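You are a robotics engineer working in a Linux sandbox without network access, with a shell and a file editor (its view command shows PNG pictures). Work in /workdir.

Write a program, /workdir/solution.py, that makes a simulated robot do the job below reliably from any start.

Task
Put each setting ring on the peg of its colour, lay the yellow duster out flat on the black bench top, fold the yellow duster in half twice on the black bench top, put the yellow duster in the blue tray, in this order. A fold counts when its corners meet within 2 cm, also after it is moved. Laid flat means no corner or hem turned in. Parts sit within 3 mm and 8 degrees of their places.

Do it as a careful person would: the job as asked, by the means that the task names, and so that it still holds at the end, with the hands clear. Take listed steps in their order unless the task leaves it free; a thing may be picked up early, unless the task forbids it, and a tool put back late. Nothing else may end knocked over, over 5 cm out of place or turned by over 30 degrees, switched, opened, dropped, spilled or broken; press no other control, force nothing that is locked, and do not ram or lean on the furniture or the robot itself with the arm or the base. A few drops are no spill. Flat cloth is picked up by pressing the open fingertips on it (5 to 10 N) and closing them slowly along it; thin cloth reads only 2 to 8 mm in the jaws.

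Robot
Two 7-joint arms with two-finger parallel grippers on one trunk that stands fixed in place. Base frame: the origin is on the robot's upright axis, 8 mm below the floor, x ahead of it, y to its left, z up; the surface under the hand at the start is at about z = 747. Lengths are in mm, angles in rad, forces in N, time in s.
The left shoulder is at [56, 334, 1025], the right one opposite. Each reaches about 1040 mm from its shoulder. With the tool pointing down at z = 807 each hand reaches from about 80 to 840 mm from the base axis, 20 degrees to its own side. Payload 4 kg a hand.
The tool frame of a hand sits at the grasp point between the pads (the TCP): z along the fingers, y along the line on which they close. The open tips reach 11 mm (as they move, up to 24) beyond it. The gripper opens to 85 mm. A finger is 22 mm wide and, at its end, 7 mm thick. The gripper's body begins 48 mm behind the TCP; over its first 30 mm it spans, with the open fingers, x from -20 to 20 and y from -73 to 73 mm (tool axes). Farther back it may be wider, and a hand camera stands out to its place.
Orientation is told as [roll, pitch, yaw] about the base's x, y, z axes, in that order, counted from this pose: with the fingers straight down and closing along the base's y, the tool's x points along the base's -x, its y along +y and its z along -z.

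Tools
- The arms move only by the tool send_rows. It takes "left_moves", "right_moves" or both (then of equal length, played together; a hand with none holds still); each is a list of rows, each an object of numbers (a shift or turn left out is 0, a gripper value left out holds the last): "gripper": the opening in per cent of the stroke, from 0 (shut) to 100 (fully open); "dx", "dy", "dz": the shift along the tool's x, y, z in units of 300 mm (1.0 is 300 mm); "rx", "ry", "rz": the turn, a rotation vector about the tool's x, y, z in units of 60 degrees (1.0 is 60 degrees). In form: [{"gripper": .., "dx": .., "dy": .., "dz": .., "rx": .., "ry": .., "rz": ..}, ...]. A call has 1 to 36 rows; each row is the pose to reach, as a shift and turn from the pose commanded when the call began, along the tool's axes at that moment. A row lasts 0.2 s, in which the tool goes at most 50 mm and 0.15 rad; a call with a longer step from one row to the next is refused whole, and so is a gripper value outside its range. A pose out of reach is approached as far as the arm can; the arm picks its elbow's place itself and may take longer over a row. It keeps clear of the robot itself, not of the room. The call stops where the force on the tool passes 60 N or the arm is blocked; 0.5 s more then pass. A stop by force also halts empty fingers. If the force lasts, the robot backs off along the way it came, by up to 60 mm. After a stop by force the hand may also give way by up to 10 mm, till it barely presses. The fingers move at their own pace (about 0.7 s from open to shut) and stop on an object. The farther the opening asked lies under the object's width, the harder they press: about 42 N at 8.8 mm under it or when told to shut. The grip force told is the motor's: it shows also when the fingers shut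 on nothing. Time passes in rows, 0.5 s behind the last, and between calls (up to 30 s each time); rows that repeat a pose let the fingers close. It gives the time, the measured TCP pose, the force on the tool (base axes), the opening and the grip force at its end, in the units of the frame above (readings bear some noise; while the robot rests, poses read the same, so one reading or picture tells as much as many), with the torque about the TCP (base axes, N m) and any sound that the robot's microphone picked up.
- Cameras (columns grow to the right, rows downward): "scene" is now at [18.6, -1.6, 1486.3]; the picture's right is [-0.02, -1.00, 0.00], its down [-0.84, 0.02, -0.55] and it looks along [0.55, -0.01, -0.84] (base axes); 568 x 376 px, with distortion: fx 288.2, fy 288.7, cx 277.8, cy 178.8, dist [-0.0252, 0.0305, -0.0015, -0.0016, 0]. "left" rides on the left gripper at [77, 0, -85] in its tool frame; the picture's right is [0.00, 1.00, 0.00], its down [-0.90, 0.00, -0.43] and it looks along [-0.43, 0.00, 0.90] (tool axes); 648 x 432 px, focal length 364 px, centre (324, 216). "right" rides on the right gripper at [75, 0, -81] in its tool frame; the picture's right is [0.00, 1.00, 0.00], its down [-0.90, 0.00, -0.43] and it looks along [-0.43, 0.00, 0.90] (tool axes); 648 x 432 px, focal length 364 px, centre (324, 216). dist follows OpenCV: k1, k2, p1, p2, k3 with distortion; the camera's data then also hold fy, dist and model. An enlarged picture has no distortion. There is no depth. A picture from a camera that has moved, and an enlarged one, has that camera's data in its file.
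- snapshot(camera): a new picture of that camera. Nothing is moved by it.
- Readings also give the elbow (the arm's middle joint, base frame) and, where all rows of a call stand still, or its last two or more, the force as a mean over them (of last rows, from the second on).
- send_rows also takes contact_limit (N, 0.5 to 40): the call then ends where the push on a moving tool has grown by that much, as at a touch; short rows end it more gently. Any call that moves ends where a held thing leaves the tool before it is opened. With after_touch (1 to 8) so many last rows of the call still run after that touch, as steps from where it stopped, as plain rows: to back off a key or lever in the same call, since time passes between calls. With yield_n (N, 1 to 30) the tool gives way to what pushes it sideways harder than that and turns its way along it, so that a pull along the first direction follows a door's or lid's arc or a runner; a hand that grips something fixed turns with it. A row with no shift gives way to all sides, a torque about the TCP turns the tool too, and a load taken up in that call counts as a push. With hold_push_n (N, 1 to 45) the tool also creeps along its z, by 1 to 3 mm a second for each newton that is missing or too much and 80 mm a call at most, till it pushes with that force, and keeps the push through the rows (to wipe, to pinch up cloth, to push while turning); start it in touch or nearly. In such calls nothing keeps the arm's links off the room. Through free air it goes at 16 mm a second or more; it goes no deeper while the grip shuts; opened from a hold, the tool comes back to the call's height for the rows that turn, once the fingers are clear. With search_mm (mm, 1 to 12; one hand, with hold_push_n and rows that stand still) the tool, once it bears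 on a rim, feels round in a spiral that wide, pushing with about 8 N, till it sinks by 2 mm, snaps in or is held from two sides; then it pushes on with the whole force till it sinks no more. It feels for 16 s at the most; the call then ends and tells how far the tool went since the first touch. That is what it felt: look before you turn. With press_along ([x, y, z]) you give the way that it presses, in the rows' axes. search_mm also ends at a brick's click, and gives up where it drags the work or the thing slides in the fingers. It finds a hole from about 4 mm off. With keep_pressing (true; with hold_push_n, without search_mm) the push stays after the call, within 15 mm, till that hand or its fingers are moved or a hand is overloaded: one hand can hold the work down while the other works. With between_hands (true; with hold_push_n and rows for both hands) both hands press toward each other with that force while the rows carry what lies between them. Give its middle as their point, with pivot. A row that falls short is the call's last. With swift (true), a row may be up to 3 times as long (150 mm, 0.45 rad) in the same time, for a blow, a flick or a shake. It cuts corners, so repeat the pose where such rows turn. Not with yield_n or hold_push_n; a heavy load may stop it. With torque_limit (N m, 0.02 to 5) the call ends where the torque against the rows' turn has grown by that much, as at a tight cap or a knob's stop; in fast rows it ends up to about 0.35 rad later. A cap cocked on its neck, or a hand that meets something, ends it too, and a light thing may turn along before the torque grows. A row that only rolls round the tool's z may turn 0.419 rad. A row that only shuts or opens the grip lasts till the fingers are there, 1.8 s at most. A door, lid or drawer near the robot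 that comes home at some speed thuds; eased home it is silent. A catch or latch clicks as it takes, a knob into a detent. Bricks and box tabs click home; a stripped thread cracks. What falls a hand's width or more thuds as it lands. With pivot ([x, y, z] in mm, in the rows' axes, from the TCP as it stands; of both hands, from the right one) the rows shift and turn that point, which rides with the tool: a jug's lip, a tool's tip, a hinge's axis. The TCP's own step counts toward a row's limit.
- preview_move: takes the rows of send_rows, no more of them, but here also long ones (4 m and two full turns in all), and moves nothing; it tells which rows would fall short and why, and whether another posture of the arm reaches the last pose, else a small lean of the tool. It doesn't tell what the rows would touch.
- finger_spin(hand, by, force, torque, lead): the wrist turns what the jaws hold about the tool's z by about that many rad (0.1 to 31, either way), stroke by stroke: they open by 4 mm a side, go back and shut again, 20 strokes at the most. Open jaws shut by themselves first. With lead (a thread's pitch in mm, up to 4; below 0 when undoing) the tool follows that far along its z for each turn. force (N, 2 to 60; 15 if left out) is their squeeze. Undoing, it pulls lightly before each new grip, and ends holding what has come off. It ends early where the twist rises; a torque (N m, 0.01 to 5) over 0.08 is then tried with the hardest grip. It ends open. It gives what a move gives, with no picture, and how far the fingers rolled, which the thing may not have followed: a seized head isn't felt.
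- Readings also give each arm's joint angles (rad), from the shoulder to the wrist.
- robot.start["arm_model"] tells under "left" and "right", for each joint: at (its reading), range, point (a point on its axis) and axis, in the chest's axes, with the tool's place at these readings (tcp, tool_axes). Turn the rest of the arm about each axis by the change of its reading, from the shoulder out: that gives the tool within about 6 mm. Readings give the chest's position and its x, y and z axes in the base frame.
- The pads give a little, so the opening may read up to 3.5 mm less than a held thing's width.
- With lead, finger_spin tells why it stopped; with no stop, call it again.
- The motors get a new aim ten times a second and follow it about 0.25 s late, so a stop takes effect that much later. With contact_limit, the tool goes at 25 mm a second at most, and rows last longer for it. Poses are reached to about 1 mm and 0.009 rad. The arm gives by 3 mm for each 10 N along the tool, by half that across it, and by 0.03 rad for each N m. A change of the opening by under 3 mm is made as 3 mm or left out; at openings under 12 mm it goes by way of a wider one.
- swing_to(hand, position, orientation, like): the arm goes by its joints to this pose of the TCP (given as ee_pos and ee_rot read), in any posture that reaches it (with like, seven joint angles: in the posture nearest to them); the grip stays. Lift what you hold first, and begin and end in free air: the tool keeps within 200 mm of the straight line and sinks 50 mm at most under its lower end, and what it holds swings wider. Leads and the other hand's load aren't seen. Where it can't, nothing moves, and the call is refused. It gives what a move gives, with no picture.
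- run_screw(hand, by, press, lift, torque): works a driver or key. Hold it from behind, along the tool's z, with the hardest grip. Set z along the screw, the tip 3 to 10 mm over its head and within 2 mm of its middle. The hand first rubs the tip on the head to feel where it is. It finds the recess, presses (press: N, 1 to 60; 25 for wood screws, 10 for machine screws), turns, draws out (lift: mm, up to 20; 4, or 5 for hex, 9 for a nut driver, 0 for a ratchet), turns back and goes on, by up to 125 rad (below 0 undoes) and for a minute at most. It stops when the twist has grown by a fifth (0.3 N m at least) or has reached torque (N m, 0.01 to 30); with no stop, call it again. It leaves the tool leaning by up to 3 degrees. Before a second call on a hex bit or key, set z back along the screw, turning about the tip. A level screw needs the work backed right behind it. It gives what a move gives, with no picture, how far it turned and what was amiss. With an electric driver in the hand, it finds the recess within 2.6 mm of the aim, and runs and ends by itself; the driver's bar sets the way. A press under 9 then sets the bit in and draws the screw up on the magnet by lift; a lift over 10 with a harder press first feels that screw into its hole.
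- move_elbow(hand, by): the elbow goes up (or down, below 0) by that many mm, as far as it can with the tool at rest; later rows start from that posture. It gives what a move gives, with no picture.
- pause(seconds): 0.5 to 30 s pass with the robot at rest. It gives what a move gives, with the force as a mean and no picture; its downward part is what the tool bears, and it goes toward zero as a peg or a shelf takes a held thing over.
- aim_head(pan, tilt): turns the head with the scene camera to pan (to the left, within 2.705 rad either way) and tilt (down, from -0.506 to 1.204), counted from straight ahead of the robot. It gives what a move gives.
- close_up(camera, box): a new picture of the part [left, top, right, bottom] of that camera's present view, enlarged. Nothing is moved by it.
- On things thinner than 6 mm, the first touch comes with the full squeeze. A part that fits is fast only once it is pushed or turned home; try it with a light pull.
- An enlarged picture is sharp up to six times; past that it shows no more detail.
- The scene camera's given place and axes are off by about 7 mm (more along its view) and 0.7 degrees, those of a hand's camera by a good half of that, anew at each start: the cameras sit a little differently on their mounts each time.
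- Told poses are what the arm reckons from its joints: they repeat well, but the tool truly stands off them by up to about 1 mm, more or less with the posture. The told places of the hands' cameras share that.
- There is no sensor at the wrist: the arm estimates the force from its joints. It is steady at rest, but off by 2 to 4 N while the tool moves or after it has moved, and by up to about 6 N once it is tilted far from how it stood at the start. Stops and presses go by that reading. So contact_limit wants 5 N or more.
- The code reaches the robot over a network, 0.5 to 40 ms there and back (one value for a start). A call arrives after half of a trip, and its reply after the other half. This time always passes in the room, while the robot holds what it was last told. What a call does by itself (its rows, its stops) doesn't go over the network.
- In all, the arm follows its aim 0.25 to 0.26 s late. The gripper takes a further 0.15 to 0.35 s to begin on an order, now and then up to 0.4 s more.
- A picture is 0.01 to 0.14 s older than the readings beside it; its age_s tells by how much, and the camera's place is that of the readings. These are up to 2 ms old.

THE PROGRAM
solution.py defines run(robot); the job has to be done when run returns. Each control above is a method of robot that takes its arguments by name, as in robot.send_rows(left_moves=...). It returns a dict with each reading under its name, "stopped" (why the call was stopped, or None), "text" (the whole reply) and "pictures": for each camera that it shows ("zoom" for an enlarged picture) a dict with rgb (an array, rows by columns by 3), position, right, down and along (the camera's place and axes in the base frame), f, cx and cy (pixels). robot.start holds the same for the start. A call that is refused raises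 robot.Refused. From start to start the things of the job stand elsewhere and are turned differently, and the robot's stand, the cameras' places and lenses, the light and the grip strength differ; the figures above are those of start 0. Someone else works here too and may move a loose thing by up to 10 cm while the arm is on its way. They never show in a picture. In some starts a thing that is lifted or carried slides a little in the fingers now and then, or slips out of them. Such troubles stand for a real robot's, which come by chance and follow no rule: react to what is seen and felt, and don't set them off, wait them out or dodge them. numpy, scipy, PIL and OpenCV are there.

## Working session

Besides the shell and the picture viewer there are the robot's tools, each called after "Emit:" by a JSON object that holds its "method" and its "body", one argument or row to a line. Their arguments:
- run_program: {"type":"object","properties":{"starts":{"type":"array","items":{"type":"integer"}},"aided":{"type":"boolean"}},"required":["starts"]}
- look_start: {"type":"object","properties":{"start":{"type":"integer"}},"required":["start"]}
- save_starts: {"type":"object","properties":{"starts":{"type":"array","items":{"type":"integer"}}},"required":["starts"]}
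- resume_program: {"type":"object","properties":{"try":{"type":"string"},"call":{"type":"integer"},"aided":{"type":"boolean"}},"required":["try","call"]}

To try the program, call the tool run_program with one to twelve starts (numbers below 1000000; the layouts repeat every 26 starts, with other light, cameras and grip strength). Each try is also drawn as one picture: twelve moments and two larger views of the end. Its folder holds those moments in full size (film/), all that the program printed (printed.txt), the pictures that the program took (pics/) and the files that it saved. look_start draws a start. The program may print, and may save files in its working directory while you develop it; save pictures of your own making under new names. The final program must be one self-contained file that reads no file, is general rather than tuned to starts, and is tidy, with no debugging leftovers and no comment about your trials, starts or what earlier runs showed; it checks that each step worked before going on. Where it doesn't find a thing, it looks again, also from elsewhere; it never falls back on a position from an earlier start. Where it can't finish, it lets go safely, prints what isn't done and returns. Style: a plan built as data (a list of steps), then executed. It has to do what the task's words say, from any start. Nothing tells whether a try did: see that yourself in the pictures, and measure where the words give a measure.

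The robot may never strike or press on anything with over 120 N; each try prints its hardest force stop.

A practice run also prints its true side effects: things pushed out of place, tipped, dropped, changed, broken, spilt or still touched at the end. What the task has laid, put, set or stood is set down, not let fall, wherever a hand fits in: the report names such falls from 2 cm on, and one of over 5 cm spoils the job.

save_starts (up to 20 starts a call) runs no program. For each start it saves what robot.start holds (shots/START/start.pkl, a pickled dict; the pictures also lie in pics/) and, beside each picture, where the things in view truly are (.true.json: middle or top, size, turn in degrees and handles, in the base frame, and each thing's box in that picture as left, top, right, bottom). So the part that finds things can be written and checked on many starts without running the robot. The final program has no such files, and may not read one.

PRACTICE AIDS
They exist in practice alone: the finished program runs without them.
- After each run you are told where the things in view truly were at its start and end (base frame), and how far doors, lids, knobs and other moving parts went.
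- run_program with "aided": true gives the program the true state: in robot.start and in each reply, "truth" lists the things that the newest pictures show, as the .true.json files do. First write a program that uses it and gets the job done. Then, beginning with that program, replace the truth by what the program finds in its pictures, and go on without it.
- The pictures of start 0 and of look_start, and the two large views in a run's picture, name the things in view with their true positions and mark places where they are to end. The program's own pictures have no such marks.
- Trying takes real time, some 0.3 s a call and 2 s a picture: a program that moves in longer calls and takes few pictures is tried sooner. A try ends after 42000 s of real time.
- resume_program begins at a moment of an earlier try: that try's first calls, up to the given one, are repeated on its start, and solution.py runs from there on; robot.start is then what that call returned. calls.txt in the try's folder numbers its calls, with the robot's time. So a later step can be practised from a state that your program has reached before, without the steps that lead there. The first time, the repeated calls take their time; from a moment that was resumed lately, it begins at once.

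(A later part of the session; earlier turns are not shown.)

```bash
cd /workdir && ls && wc -l src/*.py && cat src/10_head.py src/20_arms.py
```

```text
__pycache__
pics
runs
shots
solution.py
src
start0
tmp
tools
   91 src/10_head.py
  203 src/20_arms.py
  151 src/30_views.py
  119 src/40_finding.py
  212 src/50_bench.py
  166 src/60_rings.py
  248 src/70_cloth.py
   99 src/75_flat.py
   73 src/78_fold.py
   80 src/base0.py
  109 src/dev.py
 1551 total
import contextlib
import itertools
from collections import namedtuple

import cv2
import numpy as np
from scipy import ndimage
from scipy.optimize import least_squares
from scipy.spatial.transform import Rotation

HANDS = ("left", "right")
SHOULDER = {"left": np.array([60.0, 330.0]), "right": np.array([60.0, -330.0])}
SHOULDER_HEIGHT, UPPER_ARM, FOREARM, HAND_LENGTH = 1025.0, 421.0, 314.0, 310.0
ELBOW_ROOM = 510.0
FINGERS_DOWN = np.diag([-1.0, 1.0, -1.0])
UP = np.array([0.0, 0.0, 1.0])
STROKE = 85.0
TIP = 24.5
HEAD_AIM = (0.0, 0.95)

# the hand and its camera as balls: x, y, z in the tool's axes and the radius
HAND_BALLS = np.array([[0, 50, -60, 24], [0, -50, -60, 24], [0, 0, -130, 46], [0, 0, -220, 52],
                       [80, 35, -100, 28], [80, -35, -100, 28]], float)

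COLOURS = ("white", "blue", "green", "red")
USUAL_BENCH_HEIGHT = 745.0
RING_HEIGHT = 14.0
BLOCK_HEIGHT = 18.0
STAND_HEIGHT = 38.0
TRAY_HEIGHT = 25.0

LARGEST_SIDE = 360.0
PRESS = 7.5
EMPTY = 0.4
WORK_PLACE = np.array([450.0, 60.0])
HANGING_PLACE = np.array([520.0, 0.0])

# hue, half the width of its range (degrees) and least saturation
HUES = {"red": (358, 16, 0.35), "green": (135, 40, 0.25), "blue": (218, 28, 0.3),
        "yellow": (51, 12, 0.45), "wood": (30, 9, 0.25), "warm": (40, 28, 0.2)}


class Setback(Exception):
    """A step did not come off; it may be tried again."""


def unit(v):
    v = np.asarray(v, float)
    return v / max(np.linalg.norm(v), 1e-9)


def heading(v):
    return float(np.arctan2(v[1], v[0]))


def toward(angle):
    return np.array([np.cos(angle), np.sin(angle)])


def left_of(v):
    return np.array([-v[1], v[0]])


def wrap(angle):
    return (angle + np.pi) % (2 * np.pi) - np.pi


def dist(a, b):
    return float(np.linalg.norm(np.asarray(a, float) - np.asarray(b, float)))


def hull_of(points):
    return cv2.convexHull(np.asarray(points, np.float32))[:, 0].astype(float)


def box_round(points):
    """The corners of the smallest rectangle round the points, anticlockwise."""
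    corners = cv2.boxPoints(cv2.minAreaRect(np.asarray(points, np.float32))).astype(float)
    return corners[np.argsort([heading(c) for c in corners - corners.mean(axis=0)])]


def gap(outlines, points):
    """The least distance from the points to the outlines; below 0 if one lies within."""
    return min((-cv2.pointPolygonTest(np.float32(outline), (float(x), float(y)), True)
                for outline in outlines for x, y in np.reshape(points, (-1, 2))), default=1e3)


def circle(xy, radius):
    return xy + radius * toward(np.linspace(0, 2 * np.pi, 16, endpoint=False)).T



# ---------------------------------------------------------------------------------------------
# Moving the arms
# ---------------------------------------------------------------------------------------------

def pose(xy, z, yaw, lean=(0.0, 0.0)):
    """A tool pose as six numbers. The yaw is not wrapped, so that it tells the wrist's winding;
    lean is the way (base x, y) in which the hand's body tips from the vertical, in rad."""
    return np.array([xy[0], xy[1], z, yaw, lean[0], lean[1]], float)


def axes_of(p):
    tip_over = Rotation.from_rotvec([-p[5], p[4], 0.0])
    return (tip_over * Rotation.from_euler("z", p[3])).as_matrix() @ FINGERS_DOWN


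def fingers_of(p):
    """The way in which the fingers point."""
    lean = np.hypot(p[4], p[5])
    return -np.array([*(p[4:] * np.sinc(lean / np.pi)), np.cos(lean)])


def tip_of(p):
    return p[:3] + TIP * fingers_of(p)


def tip_pose(xy, z, yaw, lean=(0.0, 0.0)):
    """The pose that has the shut fingertips at xy, z."""
    p = pose(xy, z, yaw, lean)
    p[:3] -= TIP * fingers_of(p)
    return p


def shifted(p, dxy=(0.0, 0.0), dz=0.0):
    return p + np.array([dxy[0], dxy[1], dz, 0.0, 0.0, 0.0])


def easy_yaw(hand, xy):
    """The yaw at which the wrist is in the middle of its range."""
    return np.pi + heading(np.asarray(xy)[:2] - SHOULDER[hand])


def wound(hand, xy, yaw):
    """The same yaw, counted so that it lies in the wrist's range."""
    middle = easy_yaw(hand, xy)
    return middle + wrap(yaw - middle)


def posture(hand, p):
    """Where the shoulder, the raised elbow and the wrist are at this pose."""
    shoulder = np.array([*SHOULDER[hand], SHOULDER_HEIGHT])
    wrist = p[:3] - HAND_LENGTH * fingers_of(p)
    reach, line = dist(wrist, shoulder), unit(wrist - shoulder)
    along = np.clip((FOREARM ** 2 + reach ** 2 - UPPER_ARM ** 2) / (2 * FOREARM * reach), -1, 1)
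    forearm = along * line - np.sqrt(1 - along ** 2) * unit(UP - line[2] * line)
    return shoulder, wrist - FOREARM * forearm, wrist


def ease(hand, p):
    """Roughly by how many mm the arm stays within its limits at this pose."""
    shoulder, elbow, wrist = posture(hand, p)
    reach = dist(wrist, shoulder)
    bend = np.arccos(np.clip(unit(wrist - elbow) @ unit(p[:3] - wrist), -1, 1))
    twist = abs(p[3] - easy_yaw(hand, wrist))
    return min(reach - 230, 728 - reach, 300 * (1.98 - bend), 150 * (2.95 - twist),
               ELBOW_ROOM - abs(elbow[1]))


def apart(poses):
    """Roughly how many mm of room two arms leave each other at these poses."""
    if len(poses) < 2:
        return np.inf

    def balls(hand):
        p = poses[hand]
        shoulder, elbow, wrist = posture(hand, p)
        on_hand = p[:3] + HAND_BALLS[:, :3] @ axes_of(p).T
        on_arm = [*np.linspace(wrist, elbow, 5), (3 * elbow + shoulder) / 4]
        return np.array([*on_hand, *on_arm]), np.r_[HAND_BALLS[:, 3], 54, 58, 64, 70, 76, 76]

    (left, sizes), (right, _) = balls("left"), balls("right")
    return (np.linalg.norm(left[:, None] - right, axis=2) - sizes[:, None] - sizes).min()


def comfort(margin):
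    """A score for a margin in mm: 0 where it is ample, falling steeply as it runs out."""
    return np.minimum(margin - 30, 0) + 5 * np.minimum(margin - 10, 0)


def within_reach(hand, xy, z, yaw, lean):
    """A pose with the fingertips at xy, z, turned and leant as little otherwise than asked as the
    arm needs. Returns its score and the pose."""
    easy, choices = easy_yaw(hand, xy), []
    turned = np.clip(yaw, easy - 2.7, easy + 2.7)
    for extra in (0, 0.15, -0.15, 0.3, -0.3, 0.45, 0.6, 0.75):
        p = tip_pose(xy, z, turned, lean + extra * unit(SHOULDER[hand] - xy))
        score = comfort(ease(hand, p))
        choices.append((score - 40 * abs(extra) - 60 * abs(turned - yaw), p))
        if score == 0:
            break
    return max(choices, key=lambda choice: choice[0])


class Arms:
    """Moves the hands through poses given in the base frame."""

    def __init__(self, robot):
        self.robot = robot
        self.state = robot.start

    def call(self, control, **arguments):
        try:
            self.state = getattr(self.robot, control)(**arguments)
        except self.robot.Refused as refusal:
            raise Setback(f"{control} was refused: {refusal}")
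        return self.state

    def position(self, hand):
        return np.array(self.state[hand + "_ee_pos"], float)

    def axes(self, hand):
        return Rotation.from_euler("xyz", self.state[hand + "_ee_rot"]).as_matrix() @ FINGERS_DOWN

    def width(self, hand):
        return self.state[hand + "_width"]

    def force(self, hand):
        return np.array(self.state.get(hand + "_mean force", self.state[hand + "_contact_force"]))

    def pose(self, hand):
        place, axes = self.position(hand), self.axes(hand)
        back = -axes[:, 2]
        lean = unit(back[:2]) * np.arccos(np.clip(back[2], -1, 1))
        upright = Rotation.from_rotvec([lean[1], -lean[0], 0.0]).as_matrix() @ axes
        roll = self.state[hand + "_joint angles"][6]
        rough = easy_yaw(hand, place) + (roll if hand == "right" else -roll)
        return pose(place, place[2], rough + wrap(heading(-upright[:, 0]) - rough), lean)

    def row(self, hand, target, opening):
        axes = self.axes(hand)
        shift = axes.T @ (target[:3] - self.position(hand)) / 300
        turn = Rotation.from_matrix(axes.T @ axes_of(target)).as_rotvec() / (np.pi / 3)
        row = dict(zip(("dx", "dy", "dz", "rx", "ry", "rz"), map(float, [*shift, *turn])))
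        if opening is not None:
            row["gripper"] = float(np.clip(100 * opening / STROKE, 0, 100))
        return row

    def tuck_elbow(self, hand):
        """Raises an elbow that has swung out to the side, where it could meet a wall."""
        raised = posture(hand, self.pose(hand))[1]
        if (self.state[hand + "_elbow"][1] - raised[1]) * np.sign(SHOULDER[hand][1]) > 45:
            with contextlib.suppress(Setback):
                self.call("move_elbow", hand=hand, by=250)

    def follow(self, ways, step=42.0, turn=0.14, opening=None, **options):
        """Takes each hand in `ways` along its list of poses, in step with the other.
        Returns why the motion was stopped, or None."""
        hands = list(ways)
        for hand in hands:
            if (ways[hand][-1][1] - self.position(hand)[1]) * np.sign(SHOULDER[hand][1]) > 60:
                self.tuck_elbow(hand)
        knots = np.array([[self.pose(h), *ways[h]] for h in hands]).transpose(1, 0, 2)
        track = []
        for a, b in zip(knots, knots[1:]):
            rows = max(np.linalg.norm((b - a)[:, :3], axis=1).max() / step,
                       np.linalg.norm((b - a)[:, 3:], axis=1).max() / turn, 1)
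            track.extend(np.linspace(a, b, int(np.ceil(rows)) + 1)[1:])
        for first in range(0, len(track), 36):
            part = track[first:first + 36]
            moves = {h + "_moves": [self.row(h, p[i], opening) for p in part]
                     for i, h in enumerate(hands)}
            stopped = self.call("send_rows", **moves, **options)["stopped"]
            if stopped and "contact_limit" in options:
                return stopped
            if stopped:
                raise Setback(stopped)
            for i, h in enumerate(hands):
                miss = self.pose(h) - part[-1][i]
                if np.linalg.norm(miss[:3]) > 18 or np.linalg.norm(miss[3:]) > 0.1:
                    raise Setback(f"the {h} hand fell short of its pose")
            if first + 36 < len(track):
                rest = {h: [p[i] for p in track[first + 36:]] for i, h in enumerate(hands)}
                return self.follow(rest, step * 1.01, turn * 1.01, opening, **options)
        return None

    def move(self, hand, *poses, **options):
        return self.follow({hand: poses}, **options)

    def settle(self, targets, within=0.4):
        """Corrects the small errors that a move leaves."""
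        for _ in range(3):
            off = {h: [p] for h, p in targets.items() if dist(self.position(h), p[:3]) > within}
            if not off:
                return
            self.follow(off)

    def rise(self, hands, by, **options):
        return self.follow({h: [shifted(self.pose(h), dz=by)] for h in hands}, **options)

    def grip(self, hands, *openings, **options):
        rows = [{"gripper": float(np.clip(100 * w / STROKE, 0, 100))} for w in openings]
        return self.call("send_rows", **{h + "_moves": rows for h in hands}, **options)
```

```bash
cd /workdir && cat src/30_views.py src/40_finding.py
```

```text
# ---------------------------------------------------------------------------------------------
# Pictures
# ---------------------------------------------------------------------------------------------

class View:
    """A white-balanced picture and where it was taken from. `error` is the camera's
    misplacement (a shift and a turn) in the axes `mount` of what carries it."""

    def __init__(self, picture, mount, error):
        self.told_place = np.array(picture["position"], float)
        self.told_axes = np.column_stack([picture[k] for k in ("right", "down", "along")])
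        self.mount, self.error = mount, error
        self.lens = np.array([[picture["f"], 0, picture["cx"] - 0.5],
                              [0, picture.get("fy", picture["f"]), picture["cy"] - 0.5],
                              [0, 0, 1]])
        rgb = np.ascontiguousarray(picture["rgb"])
        if "dist" in picture:
            rgb = cv2.undistort(rgb, self.lens, np.array(picture["dist"], float))
        rgb = rgb.astype(np.float32)
        grey = rgb[rgb.min(axis=2) > 0.75 * rgb.max(axis=2) + 3]
        cast = np.median(grey, axis=0) if len(grey) > 2000 else np.ones(3, np.float32)
        self.rgb = rgb * (cast.mean() / cast)

    @property
    def place(self):
        return self.told_place + self.mount @ self.error[:3]

    @property
    def axes(self):
        return Rotation.from_rotvec(self.mount @ self.error[3:]).as_matrix() @ self.told_axes

    def pixels(self, xy, z):
        xy = np.asarray(xy, float)
        points = np.concatenate([xy, np.full((*xy.shape[:-1], 1), z)], axis=-1)
        seen = (points - self.place) @ self.axes @ self.lens.T
        return seen[..., :2] / np.maximum(seen[..., 2:], 1.0)

    def ground(self, pixel, z):
        ray = self.axes @ np.linalg.solve(self.lens, [pixel[0], pixel[1], 1.0])
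        return (self.place + ray * (z - self.place[2]) / ray[2])[:2]

    def lifted(self, xy, z, other_z):
        """Where a thing taken to be at xy, z is if its height is other_z."""
        return self.ground(self.pixels(xy, z), other_z)


def has_hue(hue, colour):
    return np.abs((hue - HUES[colour][0] + 180) % 360 - 180) < HUES[colour][1]


class Plan:
    """A view redrawn as a map of the level z: columns run along x, rows along y."""

    def __init__(self, view, middle, half, z, scale=1.0):
        self.view, self.z, self.scale = view, z, scale
        self.origin = np.asarray(middle, float)[:2] - half
        steps = np.arange(int(2 * half * scale) + 1) / scale
        self.grid = np.stack(np.meshgrid(steps, steps), axis=-1) + self.origin
        at = view.pixels(self.grid, z).astype(np.float32)
        self.seen = ((at > 1) & (at < np.array(view.rgb.shape[1::-1]) - 2)).all(axis=2)
        self.rgb = cv2.remap(view.rgb, at, None, cv2.INTER_LINEAR, None, cv2.BORDER_REPLICATE)
        smooth = cv2.GaussianBlur(self.rgb, (0, 0), 0.8)
        self.hue, self.saturation, self.value = cv2.split(cv2.cvtColor(smooth, cv2.COLOR_RGB2HSV))

    def cells(self, xy):
        return (np.asarray(xy, float) - self.origin) * self.scale

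    def coloured(self, colour):
        vivid = (self.saturation > HUES[colour][2]) & (self.value > 22)
        return has_hue(self.hue, colour) & vivid & self.seen

    def disc(self, across):
        size = 2 * int(across * self.scale / 2) + 1
        return cv2.getStructuringElement(cv2.MORPH_ELLIPSE, (size, size))

    def shaped(self, mask, operation, across):
        return cv2.morphologyEx(mask.astype(np.uint8), operation, self.disc(across)) > 0

    def inside(self, polygon):
        mask = np.zeros(self.seen.shape, np.uint8)
        return cv2.fillPoly(mask, [np.round(self.cells(polygon)).astype(np.int32)], 1) > 0

    def area(self, mask):
        return mask.sum() / self.scale ** 2

    def patches(self, mask, least):
        """The connected parts of a mask that cover `least` mm² or more, the largest first."""
        count, labels, stats, _ = cv2.connectedComponentsWithStats(mask.astype(np.uint8))
        areas = stats[:, cv2.CC_STAT_AREA] / self.scale ** 2
        return [labels == i for i in np.argsort(-areas) if i and areas[i] >= least]

    def sample(self, image, xy):
        at = self.cells(xy).astype(np.float32)
        return cv2.remap(image, at, None, cv2.INTER_LINEAR, None, cv2.BORDER_REPLICATE)


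class Eyes:
    """Takes pictures, and learns how each camera truly sits."""

    def __init__(self, robot, arms):
        self.robot, self.arms = robot, arms
        self.errors = {camera: np.zeros(6) for camera in ("scene", *HANDS)}
        self.last = {}
        for camera, picture in robot.start["pictures"].items():
            self.keep(camera, picture)

    def mount(self, camera):
        if camera == "scene":
            return np.zeros(3), np.eye(3)
        return self.arms.position(camera), self.arms.axes(camera)

    def keep(self, camera, picture):
        origin, mount = self.mount(camera)
        self.last[camera] = origin, View(picture, mount, self.errors[camera])
        return self.last[camera][1]

    def whole(self, camera):
        return self.keep(camera, self.robot.snapshot(camera=camera)["pictures"][camera])

    def close(self, camera, xy, z, half):
        """An enlarged view of everything within `half` mm of a point."""
        (origin, mount), (then, view) = self.mount(camera), self.last[camera]
        rim = np.array([[*p, z] for p in circle(xy, half)])
        rim = then + (rim - origin) @ mount @ view.mount.T
        at = np.array([view.pixels(p[:2], p[2]) for p in rim])
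        full = np.array(view.rgb.shape[1::-1])
        size = full * np.clip((np.ptp(at, axis=0) / full).max(), 1 / 6, 1)
        first = np.clip((at.min(axis=0) + at.max(axis=0) - size) / 2, 0, full - size)
        box = [int(round(v)) for v in (*first, *(first + size))]
        picture = self.robot.close_up(camera=camera, box=box)["pictures"]["zoom"]
        return View(picture, mount, self.errors[camera])

    def seat(self, hand):
        """A hand camera's place and its line of sight, in the tool's axes."""
        origin, view = self.last[hand]
        return view.mount.T @ (view.place - origin), view.mount.T @ view.axes[:, 2]

    def calibrate(self, camera, misfit, unknowns=()):
        """Sets the camera's error, and returns the unknowns, that make misfit(unknowns) least."""
        error = self.errors[camera]
        usual = np.repeat([7.0, 0.012] if camera == "scene" else [4.0, 0.007], 3)

        def residuals(guess):
            error[:] = guess[:6] * usual
            return np.r_[guess[:6], np.ravel(misfit(guess[6:])) / 0.5]

        best = least_squares(residuals, np.r_[error / usual, unknowns], loss="soft_l1").x
        residuals(best)
        return best[6:]


# ---------------------------------------------------------------------------------------------
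# Finding things in pictures
# ---------------------------------------------------------------------------------------------

Round = namedtuple("Round", "xy radius support")
Ring = namedtuple("Ring", "xy radius bore colour")


def rim_near(plan, xy, radius, slack):
    """The circle along the sharpest edge within `slack` mm of the given one; its support is the
    share of the way round on which that edge was found."""
    ways = toward(np.linspace(0, 2 * np.pi, 120, endpoint=False)).T
    for reach in (slack, min(slack, 1.0)):
        radii = np.arange(max(radius - reach - 0.5, 0), radius + reach + 0.5, 0.05)
        strip = plan.sample(plan.rgb, xy + ways[:, None] * radii[:, None])
        steep = np.linalg.norm(ndimage.gaussian_filter1d(strip, 5, axis=1, order=1), axis=2)
        edge = xy + ways * radii[steep.argmax(axis=1), None]
        fit = least_squares(lambda c: np.linalg.norm(edge - c[:2], axis=1) - c[2],
                            [*xy, np.median(np.linalg.norm(edge - xy, axis=1))],
                            loss="cauchy", f_scale=0.25)
        xy, radius = fit.x[:2], fit.x[2]
    return Round(xy, radius, float(np.mean(np.abs(fit.fun) < 0.5)))


def as_round(plan, patch):
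    return plan.grid[patch].mean(axis=0), np.sqrt(plan.area(patch) / np.pi)


def pale(plan, share=0.0):
    """What is colourless, clearly brighter than the bench about it, and has at least that share
    of the greatest brightness near it."""
    dim = cv2.GaussianBlur(plan.rgb.min(axis=2), (0, 0), 0.8)
    bench = ndimage.grey_opening(dim, size=int(48 * plan.scale))
    least = np.maximum(np.minimum(1.3 * bench + 8, bench + 50),
                       share * ndimage.maximum_filter(dim, size=int(24 * plan.scale)))
    return (dim > least) & (plan.saturation < 0.2) & plan.seen


def peg_discs(plan):
    """The coloured discs round the pegs' feet, by colour."""
    wood, discs = plan.coloured("wood"), {}
    for colour in ("red", "green", "blue", "white"):
        mask = pale(plan) if colour == "white" else plan.coloured(colour)
        mask = plan.shaped(ndimage.binary_fill_holes(mask), cv2.MORPH_OPEN, 7)
        for patch in plan.patches(mask, 400):
            xy, radius = as_round(plan, plan.inside(hull_of(plan.grid[patch])))
            border = np.abs(np.linalg.norm(plan.grid - xy, axis=2) - radius - 4) < 2
            if radius < 32 and wood[border].mean() > 0.5 and plan.seen[border].all():
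                rim = rim_near(plan, xy, radius, 3.0)
                if rim.support > 0.6 and all(dist(xy, d.xy) > 30 for d in discs.values()):
                    discs[colour] = rim
    return discs


def band_colour(plan, xy, radius):
    """The colour on the side of a ring that faces the camera; None if it does not show."""
    facing = heading(plan.view.place[:2] - xy)
    side = np.array([[plan.view.lifted(xy + radius * toward(facing + a), plan.z - below, plan.z)
                      for a in np.linspace(-0.7, 0.7, 15)] for below in (5, 7, 9)])
    if np.linalg.norm(side[1] - xy, axis=1).max() < radius + 1.5:
        return None
    typical = np.median(plan.sample(plan.rgb, side), axis=(0, 1), keepdims=True)
    hue, saturation, _ = cv2.cvtColor(typical, cv2.COLOR_RGB2HSV)[0, 0]
    if saturation < 0.14:
        return "white"
    return next((c for c in COLOURS if c in HUES and has_hue(hue, c)), None)


def loose_rings(plan):
    """The rings that lie on the bench: pale, round and with a dark bore."""
    rings, patches = [], []
    for share in (0.0, 0.75):
        whole = ndimage.binary_fill_holes(pale(plan, share))
        patches += plan.patches(plan.shaped(whole, cv2.MORPH_OPEN, 14), 350)
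    for patch in patches:
        middle, size = as_round(plan, patch)
        if size > 27 or any(dist(middle, ring.xy) < 15 for ring in rings):
            continue
        dark = patch & (plan.value < 0.72 * np.median(plan.value[patch]))
        holes = [as_round(plan, hole) for hole in
                 plan.patches(plan.shaped(dark, cv2.MORPH_OPEN, 3), 12)]
        holes = [(xy, bore) for xy, bore in holes if dist(xy, middle) < 7 and bore < 0.5 * size]
        if not holes:
            continue
        xy, bore = holes[0]
        outline = patch & ~ndimage.binary_erosion(patch)
        rough = np.percentile(np.linalg.norm(plan.grid[outline] - xy, axis=1), 25)
        rim = rim_near(plan, xy, rough, 1.5)
        if rim.support > 0.55 and dist(rim.xy, xy) < 1.5:
            rings.append(Ring(rim.xy, rim.radius, bore, band_colour(plan, rim.xy, rim.radius)))
    return rings


def front_edge(plan):
    """A point on the bench's front edge and the way from there onto the bench. The top's front
    face shows as a thin dark line."""
    ys = np.arange(-330.0, 331.0, 10.0)
    xs = np.arange(150.0, 420.0)
    found = []
    for slope in np.arange(-0.3, 0.3, 0.004):
        lines = np.stack([xs[:, None] + slope * ys, np.tile(ys, (len(xs), 1))], axis=-1)
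        shade = np.log(plan.sample(plan.value, lines) + 5)
        dip = np.median(np.minimum(shade[:-20], shade[20:]) - shade[10:-10], axis=1)
        found.append((dip.max(), xs[10 + dip.argmax()], slope))
    _, x, slope = max(found)
    return np.array([x + 5, 0.0]), unit([1.0, -slope])


def tray_outline(plan):
    """The corners of the tray's rim, from a map of the rim's level."""
    blue = ndimage.binary_fill_holes(plan.shaped(plan.coloured("blue"), cv2.MORPH_CLOSE, 9))
    for patch in plan.patches(plan.shaped(blue, cv2.MORPH_OPEN, 9), 15000)[:1]:
        eye = plan.view.place
        foot = eye[:2] + (plan.grid - eye[:2]) * (1 - TRAY_HEIGHT / (eye[2] - plan.z + TRAY_HEIGHT))
        patch &= plan.sample(patch.astype(np.float32), foot) > 0.5
        return box_round(plan.grid[patch])
    return None
```

```bash
cd /workdir && cat src/50_bench.py src/60_rings.py
```

```text
# ---------------------------------------------------------------------------------------------
# The workplace
# ---------------------------------------------------------------------------------------------

REST = {"left": pose((330, 400), 1030, np.pi), "right": pose((330, -400), 1030, np.pi)}
REST_JOINTS = {"left": [-0.25, 0.15, 0, 1.9, 0, 1.1, 0], "right": [0.25, 0.15, 0, 1.9, 0, 1.1, 0]}
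DISTRICTS = [(x, y) for y in (340, 0, -340) for x in (740, 440)]
CLEAR_HEIGHT = 115.0


class Bench:
    """The robot at its bench, and what it has found out so far."""

    def __init__(self, robot):
        self.arms = Arms(robot)
        self.eyes = Eyes(robot, self.arms)
        self.z = USUAL_BENCH_HEIGHT
        self.overview = None
        self.front = None
        self.outlines = {}
        self.pegs = {}
        self.rings = {}
        self.landmarks = []
        self.ring_hand = None
        self.head = None
        self.duster_side = None
        self.crease = None
        self.set_down = None

    def level(self, height):
        """The TCP's z at which the shut fingertips are that high over the bench."""
        return self.z + TIP + height

    def others(self, *names):
        return [outline for name, outline in self.outlines.items() if name not in names]

    def onto_bench(self, points):
        """How far the nearest of the points lies behind the front edge."""
        point, inward = self.front
        return float(((np.reshape(points, (-1, 2)) - point) @ inward).min())

    def room(self):
        """A function that tells how far points are from the stand, the tray and the bench's edges."""
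        free = np.ones((300, 300), np.uint8)
        for outline in self.others("duster"):
            cv2.fillPoly(free, [np.int32(np.round(outline / 5 + [0, 150]))], 0)
        far = 5 * np.float32(ndimage.distance_transform_edt(free) - ndimage.distance_transform_edt(1 - free))

        def room_at(points, edges=True):
            room = cv2.remap(far, np.float32(points / 5 + [0, 150]), None, cv2.INTER_LINEAR, None, cv2.BORDER_REPLICATE)
            inside = np.minimum((points - self.front[0]) @ self.front[1], 480 - np.abs(points[..., 1]))
            return np.minimum(room, inside) if edges else room

        return room_at

    def aim(self, pan, tilt):
        if self.head != (pan, tilt):
            self.arms.call("aim_head", pan=pan, tilt=tilt)
            self.head = pan, tilt

    def go(self, targets, height=CLEAR_HEIGHT, **options):
        """Takes hands to poses by way of a height that clears what stands on the bench."""
        def raised(p):
            return shifted(p, dz=max(0.0, self.level(height) - p[2]))

        self.arms.follow({h: [raised(self.arms.pose(h)), raised(p), p]
                          for h, p in targets.items()}, **options)

    def rest(self):
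        """Takes both hands out of the way, with the elbows up and the wrists unwound."""
        away = {h: REST[h] for h in HANDS if dist(self.arms.position(h), REST[h][:3]) > 20}
        if away:
            self.go(away)
        for hand in HANDS:
            if np.abs(np.array(self.arms.state[hand + "_joint angles"])[[2, 4, 6]]).max() > 0.9:
                self.unwind(hand)

    def unwind(self, hand):
        self.arms.call("swing_to", hand=hand, position=REST[hand][:3].tolist(),
                       orientation=[0, 0, float(np.pi)], like=REST_JOINTS[hand])

    def look_down(self, hand, xy, distance, spin=0.0):
        """Points a hand's camera at a place, from as nearly the wanted side as the arm can."""
        seat, sight = self.eyes.seat(hand)
        choices = []
        for lean, turn in itertools.product(np.arange(-0.3, 0.8, 0.15), (0, -0.5, 0.5, -1.2, 1.2, 2.4)):
            p = pose(xy, self.z, easy_yaw(hand, xy) + spin + turn,
                     lean * unit(SHOULDER[hand] - xy))
            p[:3] -= axes_of(p) @ (seat + distance * sight)
            p[2] = max(p[2], self.level(CLEAR_HEIGHT - 15))
            choices.append((min(ease(hand, p), 45) - 8 * abs(lean - 0.2) - 8 * abs(turn), p))
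        self.go({hand: max(choices, key=lambda c: c[0])[1]})
        return self.eyes.whole(hand)

    def search(self, near=None):
        """Pictures of the bench, part by part: by the head first, then by the hands."""
        districts = sorted(map(np.array, DISTRICTS), key=lambda d: 0 if near is None else dist(d, near))
        self.rest()
        for xy in districts:
            yield self.eyes.close("scene", xy, self.z, 240), xy
        for xy in districts:
            hand = "left" if xy[1] >= 0 else "right"
            yield self.look_down(hand, xy, 420), xy
            self.rest()

    def note_pegs(self, pegs):
        self.pegs = pegs
        ends = [pegs[COLOURS[0]], pegs[COLOURS[-1]]]
        along = unit(ends[1].xy - ends[0].xy)
        half = max(peg.radius for peg in pegs.values()) + 9
        self.outlines["stand"] = hull_of([end.xy + s * (end.radius + 6) * along + t * half * left_of(along)
                                          for end, s in zip(ends, (-1, 1)) for t in (-1, 1)])


def get_ready(bench):
    for hand in HANDS:
        bench.unwind(hand)
    bench.aim(*HEAD_AIM)
    bench.overview = bench.eyes.whole("scene")
    calibrate_head(bench)


def feel_bench(bench):
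    """Measures the bench's height by touching it, with each hand, where it is bare."""
    plan = Plan(bench.eyes.whole("scene"), (550, 0), 450, bench.z, 0.5)
    shade = plan.value / np.median(plan.value)
    bare = (plan.saturation < 0.3) & (shade < 1.5) & (shade > 0.6)
    room = ndimage.distance_transform_edt(bare).astype(np.float32) / plan.scale
    arms, heights = bench.arms, []
    for hand in HANDS:
        side = np.sign(SHOULDER[hand][1])
        spots = np.array([[(x, side * y) for x in range(400, 600, 25) for y in range(0, 350, 25)
                           if bench.onto_bench((x, y)) > 80]], float)
        xy = spots[0, plan.sample(room, spots).argmax()]
        over = pose(xy, bench.level(35), easy_yaw(hand, xy))
        bench.go({hand: over}, opening=0)
        if not arms.move(hand, shifted(over, dz=-80), step=4, contact_limit=6):
            raise Setback("the bench was not felt")
        arms.grip([hand], *[0] * 5, hold_push_n=6)
        heights.append(arms.position(hand)[2] - TIP)
        bench.rest()
    bench.z = np.mean(heights) if np.ptp(heights) < 3 else min(heights)


def find_stand(bench):
    """Finds the pegs and measures them from several sides, which calibrates the hand's camera."""
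    z = bench.z + BLOCK_HEIGHT
    for view, xy in bench.search():
        discs = peg_discs(Plan(view, xy, 300, z))
        if len(discs) >= 2:
            break
    else:
        raise Setback("the peg stand was not found")
    middle = np.mean([disc.xy for disc in discs.values()], axis=0)
    bench.rest()
    from_head = Plan(bench.eyes.close("scene", middle, z, 170), middle, 190, z, 2)
    hand = bench.ring_hand = min(HANDS, key=lambda h: dist(SHOULDER[h], middle))
    out, sightings, radii = unit(middle - SHOULDER[hand]), [], {}
    for spin, ahead, aside, distance in ((0, 0, 0, 290), (1.5, -50, 0, 240), (0, -20, 60, 240),
                                         (0, -20, -60, 240), (-1.5, -50, 0, 240)):
        view = bench.look_down(hand, middle + ahead * out + aside * left_of(out), distance, spin)
        discs = peg_discs(Plan(view, middle, 180, z, 2))
        sightings += [(view, COLOURS.index(c), view.pixels(d.xy, z)) for c, d in discs.items()]
        radii.update({c: d.radius for c, d in discs.items()})
        if len(discs) == len(COLOURS):
            middle = np.mean([disc.xy for disc in discs.values()], axis=0)

    def misfit(pegs):
        return [view.ground(pixel, z) - pegs[2 * i:2 * i + 2] for view, i, pixel in sightings]

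    if len(radii) < len(COLOURS) or len(sightings) < 12:
        raise Setback("the pegs were not seen well enough")
    pegs = bench.eyes.calibrate(hand, misfit, np.tile(middle, len(COLOURS)))
    if np.percentile(np.abs(misfit(pegs)), 90) > 1.5:
        raise Setback("the pictures of the pegs disagree")
    bench.note_pegs({c: Round(pegs[2 * i:2 * i + 2], radii[c], 1.0) for i, c in enumerate(COLOURS)})
    bench.landmarks = [(from_head.view, from_head.view.pixels(d.xy, z), bench.pegs[c].xy, z)
                       for c, d in peg_discs(from_head).items()]
    calibrate_head(bench)


def calibrate_head(bench):
    """Fits the head's camera to the things that the hand's camera has measured as well."""
    def misfit(_):
        return [view.ground(pixel, z) - xy for view, pixel, xy, z in bench.landmarks]

    if bench.landmarks:
        bench.eyes.calibrate("scene", misfit)
    bench.front = front_edge(Plan(bench.overview, (350, 0), 400, bench.z, 0.7))


def find_tray(bench):
    z = bench.z + TRAY_HEIGHT
    for view, xy in bench.search(near=(600, -400)):
        rough = tray_outline(Plan(view, xy, 400, z, 0.6))
        if rough is None:
            continue
        for _ in range(2):
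            middle = rough.mean(axis=0)
            hand = min(HANDS, key=lambda h: dist(SHOULDER[h], middle))
            bench.arms.grip([hand], 0)
            plan = Plan(bench.look_down(hand, middle + 45 * unit(SHOULDER[hand] - middle), 480),
                        middle, 320, z)
            rough = tray_outline(plan)
            if rough is None:
                break
            if dist(rough.mean(axis=0), middle) < 35:
                bench.outlines["tray"] = rough
                return
    raise Setback("the blue tray was not found")


# ---------------------------------------------------------------------------------------------
# The setting rings
# ---------------------------------------------------------------------------------------------

Hold = namedtuple("Hold", "lean take_yaw put_yaw")


def rings_in(bench, view, xy, half, scale):
    rings = loose_rings(Plan(view, xy, half, bench.z + RING_HEIGHT, scale))
    return [ring for ring in rings if gap([bench.outlines["stand"]], ring.xy) > 5]


def note_ring(bench, colour, ring, view):
    bench.rings[colour] = ring, view, view.pixels(ring.xy, bench.z + RING_HEIGHT)
    bench.outlines[colour] = circle(ring.xy, ring.radius)


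def find_rings(bench, *colours):
    """Looks over the bench till the loose rings of these colours are found."""
    missing = set(colours)
    for view, xy in bench.search():
        for ring in rings_in(bench, view, xy, 270, 1.6):
            if ring.colour in missing:
                note_ring(bench, ring.colour, ring, view)
                missing.discard(ring.colour)
        if not missing:
            return
    raise Setback(f"no loose {' or '.join(sorted(missing))} ring was found")


def ring_pose(xy, foot, yaw, lean):
    """The pose in which the pads are round a ring that stands at xy on the level `foot`."""
    return tip_pose(xy - 5 * np.sin(lean) * toward(yaw), foot + 1.5 + 11 * np.sin(lean), yaw,
                    lean * toward(yaw))


def choose_hold(bench, colour, ring):
    """How to hold a ring so that the fingers have room and the arm reaches ring and peg."""
    hand, peg = bench.ring_hand, bench.pegs[colour]
    neighbours = [circle(p.xy, p.radius - 4) for c, p in bench.pegs.items() if c != colour]

    def best_yaw(xy, foot, lean, obstacles):
        def merit(yaw):
            fingers = [xy + side * (ring.radius + out) * left_of(toward(yaw))
                       for side in (-1, 1) for out in (12, 32)]
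            p = ring_pose(xy, foot, yaw, lean)
            reach = min(ease(hand, p), ease(hand, shifted(p, dz=CLEAR_HEIGHT)))
            return (min(reach, 45) + 5 * min(reach, 10) + 3 * min(gap(obstacles, fingers), 25)
                    - 2 * abs(yaw - easy_yaw(hand, xy)))

        return max((merit(yaw), yaw) for yaw in easy_yaw(hand, xy) + np.linspace(-2.7, 2.7, 55))

    holds = []
    for lean in np.arange(0, 0.8, 0.1):
        take, take_yaw = best_yaw(ring.xy, bench.z, lean, bench.others(colour))
        put, put_yaw = best_yaw(peg.xy, bench.z + BLOCK_HEIGHT, lean, neighbours)
        holds.append((take + put - 25 * lean, Hold(lean, take_yaw, put_yaw)))
    return max(holds)[1]


def hover_over_ring(bench, colour):
    """Brings the open fingers over the ring, following it if it has been moved."""
    hand = bench.ring_hand
    ring, first_view, pixel = bench.rings[colour]
    hold, heights = choose_hold(bench, colour, ring), [95, 30]
    for _ in range(8):
        over = ring_pose(ring.xy, bench.z + heights[0], hold.take_yaw, hold.lean)
        direct = dist(bench.arms.position(hand)[:2], over[:2]) < 20
        bench.go({hand: over}, 0 if direct else CLEAR_HEIGHT, opening=2 * ring.radius + 16)
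        view = bench.eyes.whole(hand)
        near = rings_in(bench, view, ring.xy, 150, 2.5)
        same = [r for r in near if abs(r.radius - ring.radius) < 1
                and (r.colour == colour or dist(r.xy, ring.xy) < 15)]
        for other in near:
            if other.colour not in (None, colour):
                bench.outlines[other.colour] = circle(other.xy, other.radius)
        if not same:
            raise Setback(f"the {colour} ring is no longer where it was seen")
        moved, ring = dist(same[0].xy, ring.xy), same[0]
        if moved > (15 if len(heights) == 2 else 5):
            hold, heights = choose_hold(bench, colour, ring), [95, 30]
        elif len(heights) == 2:
            heights.pop(0)
        else:
            top = bench.z + RING_HEIGHT
            if dist(first_view.ground(pixel, top), ring.xy) < 12:
                bench.landmarks.append((first_view, pixel, ring.xy, top))
            return ring, hold
    raise Setback(f"the {colour} ring does not stay in one place")


def line_up(bench, colour, ring, hold, offset):
    """Sees the held ring and its peg in one picture, and returns the pose that seats the ring.
    `offset` is where the ring's top is expected, in the tool's axes."""
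    arms, hand, foot = bench.arms, bench.ring_hand, bench.z + BLOCK_HEIGHT
    peg = bench.pegs[colour]
    seated = ring_pose(peg.xy, foot, hold.put_yaw, hold.lean)
    beside = shifted(seated, 22 * toward(hold.put_yaw), STAND_HEIGHT - BLOCK_HEIGHT + 8)
    way = np.linspace(arms.position(hand)[:2], beside[:2], 20)
    low = gap([bench.outlines["duster"]], way) > 70
    bench.go({hand: beside}, STAND_HEIGHT + 10 if low else CLEAR_HEIGHT, step=30)
    view = bench.eyes.whole(hand)
    top = arms.position(hand) + arms.axes(hand) @ offset
    held = rim_near(Plan(view, top, 40, top[2], 5), top[:2], ring.radius, 4.0)
    disc = peg_discs(Plan(view, peg.xy, 45, foot, 4)).get(colour)
    disc = disc or rim_near(Plan(view, peg.xy, 45, foot, 4), peg.xy, peg.radius, 3.0)
    DBG('held', held.xy - top[:2], held.radius - ring.radius, held.support, 'disc', disc.xy - peg.xy, disc.radius - peg.radius, disc.support)
    if held.support < 0.5 or abs(held.radius - ring.radius) > 1.0:
        raise Setback(f"the {colour} ring has shifted in the fingers")
    if disc.support < 0.5 or dist(disc.xy, peg.xy) > 4:
        bench.pegs = {}
        raise Setback("the peg stand is no longer where it was seen")
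    seated = arms.pose(hand)
    return shifted(seated, disc.xy - held.xy, foot + RING_HEIGHT - top[2])


def slide_on(bench, seated):
    """Lowers the held ring over the peg till it stands on the block."""
    arms, hand = bench.arms, bench.ring_hand
    above = shifted(seated, dz=STAND_HEIGHT - BLOCK_HEIGHT + 3)
    arms.move(hand, shifted(above, dz=5), above)
    arms.settle({hand: above})
    arms.move(hand, shifted(seated, dz=0.5), step=2.5, contact_limit=7)
    DBG('slide', arms.position(hand) - seated[:3], arms.force(hand))
    if arms.position(hand)[2] > seated[2] + 3:
        arms.call("send_rows", **{hand + "_moves": [{}] * 3}, hold_push_n=8, search_mm=4)
        DBG('search', arms.position(hand) - seated[:3], arms.force(hand))
    if arms.position(hand)[2] > seated[2] + 6:
        arms.move(hand, shifted(above, dz=8))
        raise Setback("the ring did not go down the peg")


def sits_on_peg(bench, view, colour, radius):
    peg = bench.pegs[colour]
    rim = rim_near(Plan(view, peg.xy, 40, bench.z + BLOCK_HEIGHT + RING_HEIGHT, 4), peg.xy, radius, 2.5)
    DBG('sits', colour, rim.xy - peg.xy, rim.radius - radius, rim.support)
    return rim.support > 0.5 and dist(rim.xy, peg.xy) < 3 and abs(rim.radius - radius) < 1.2


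def put_ring(bench, colour):
    if not bench.pegs:
        find_stand(bench)
    if colour not in bench.rings:
        find_rings(bench, colour)
    arms, hand = bench.arms, bench.ring_hand
    try:
        ring, hold = hover_over_ring(bench, colour)
    finally:
        del bench.rings[colour], bench.outlines[colour]
    DBG(colour, ring, hold)
    round_it = ring_pose(ring.xy, bench.z, hold.take_yaw, hold.lean)
    if arms.move(hand, shifted(round_it, dz=20), round_it, step=5, contact_limit=8):
        if arms.position(hand)[2] > round_it[2] + 3:
            raise Setback(f"the fingers met something beside the {colour} ring")
    arms.grip([hand], 2 * ring.radius + 3, 2 * ring.radius - 10, 2 * ring.radius - 10)
    DBG('width', arms.width(hand))
    if abs(arms.width(hand) + 1.5 - 2 * ring.radius) > 4:
        raise Setback(f"the {colour} ring is not in the fingers")
    offset = arms.axes(hand).T @ ([*ring.xy, bench.z + RING_HEIGHT] - arms.position(hand)) * [1, 0, 1]
    slide_on(bench, line_up(bench, colour, ring, hold, offset))
    arms.grip([hand], 2 * ring.radius + 10)
    arms.rise([hand], 45, step=20)
    if not sits_on_peg(bench, bench.eyes.whole(hand), colour, ring.radius):
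        raise Setback(f"the {colour} ring is not seen on its peg")
```

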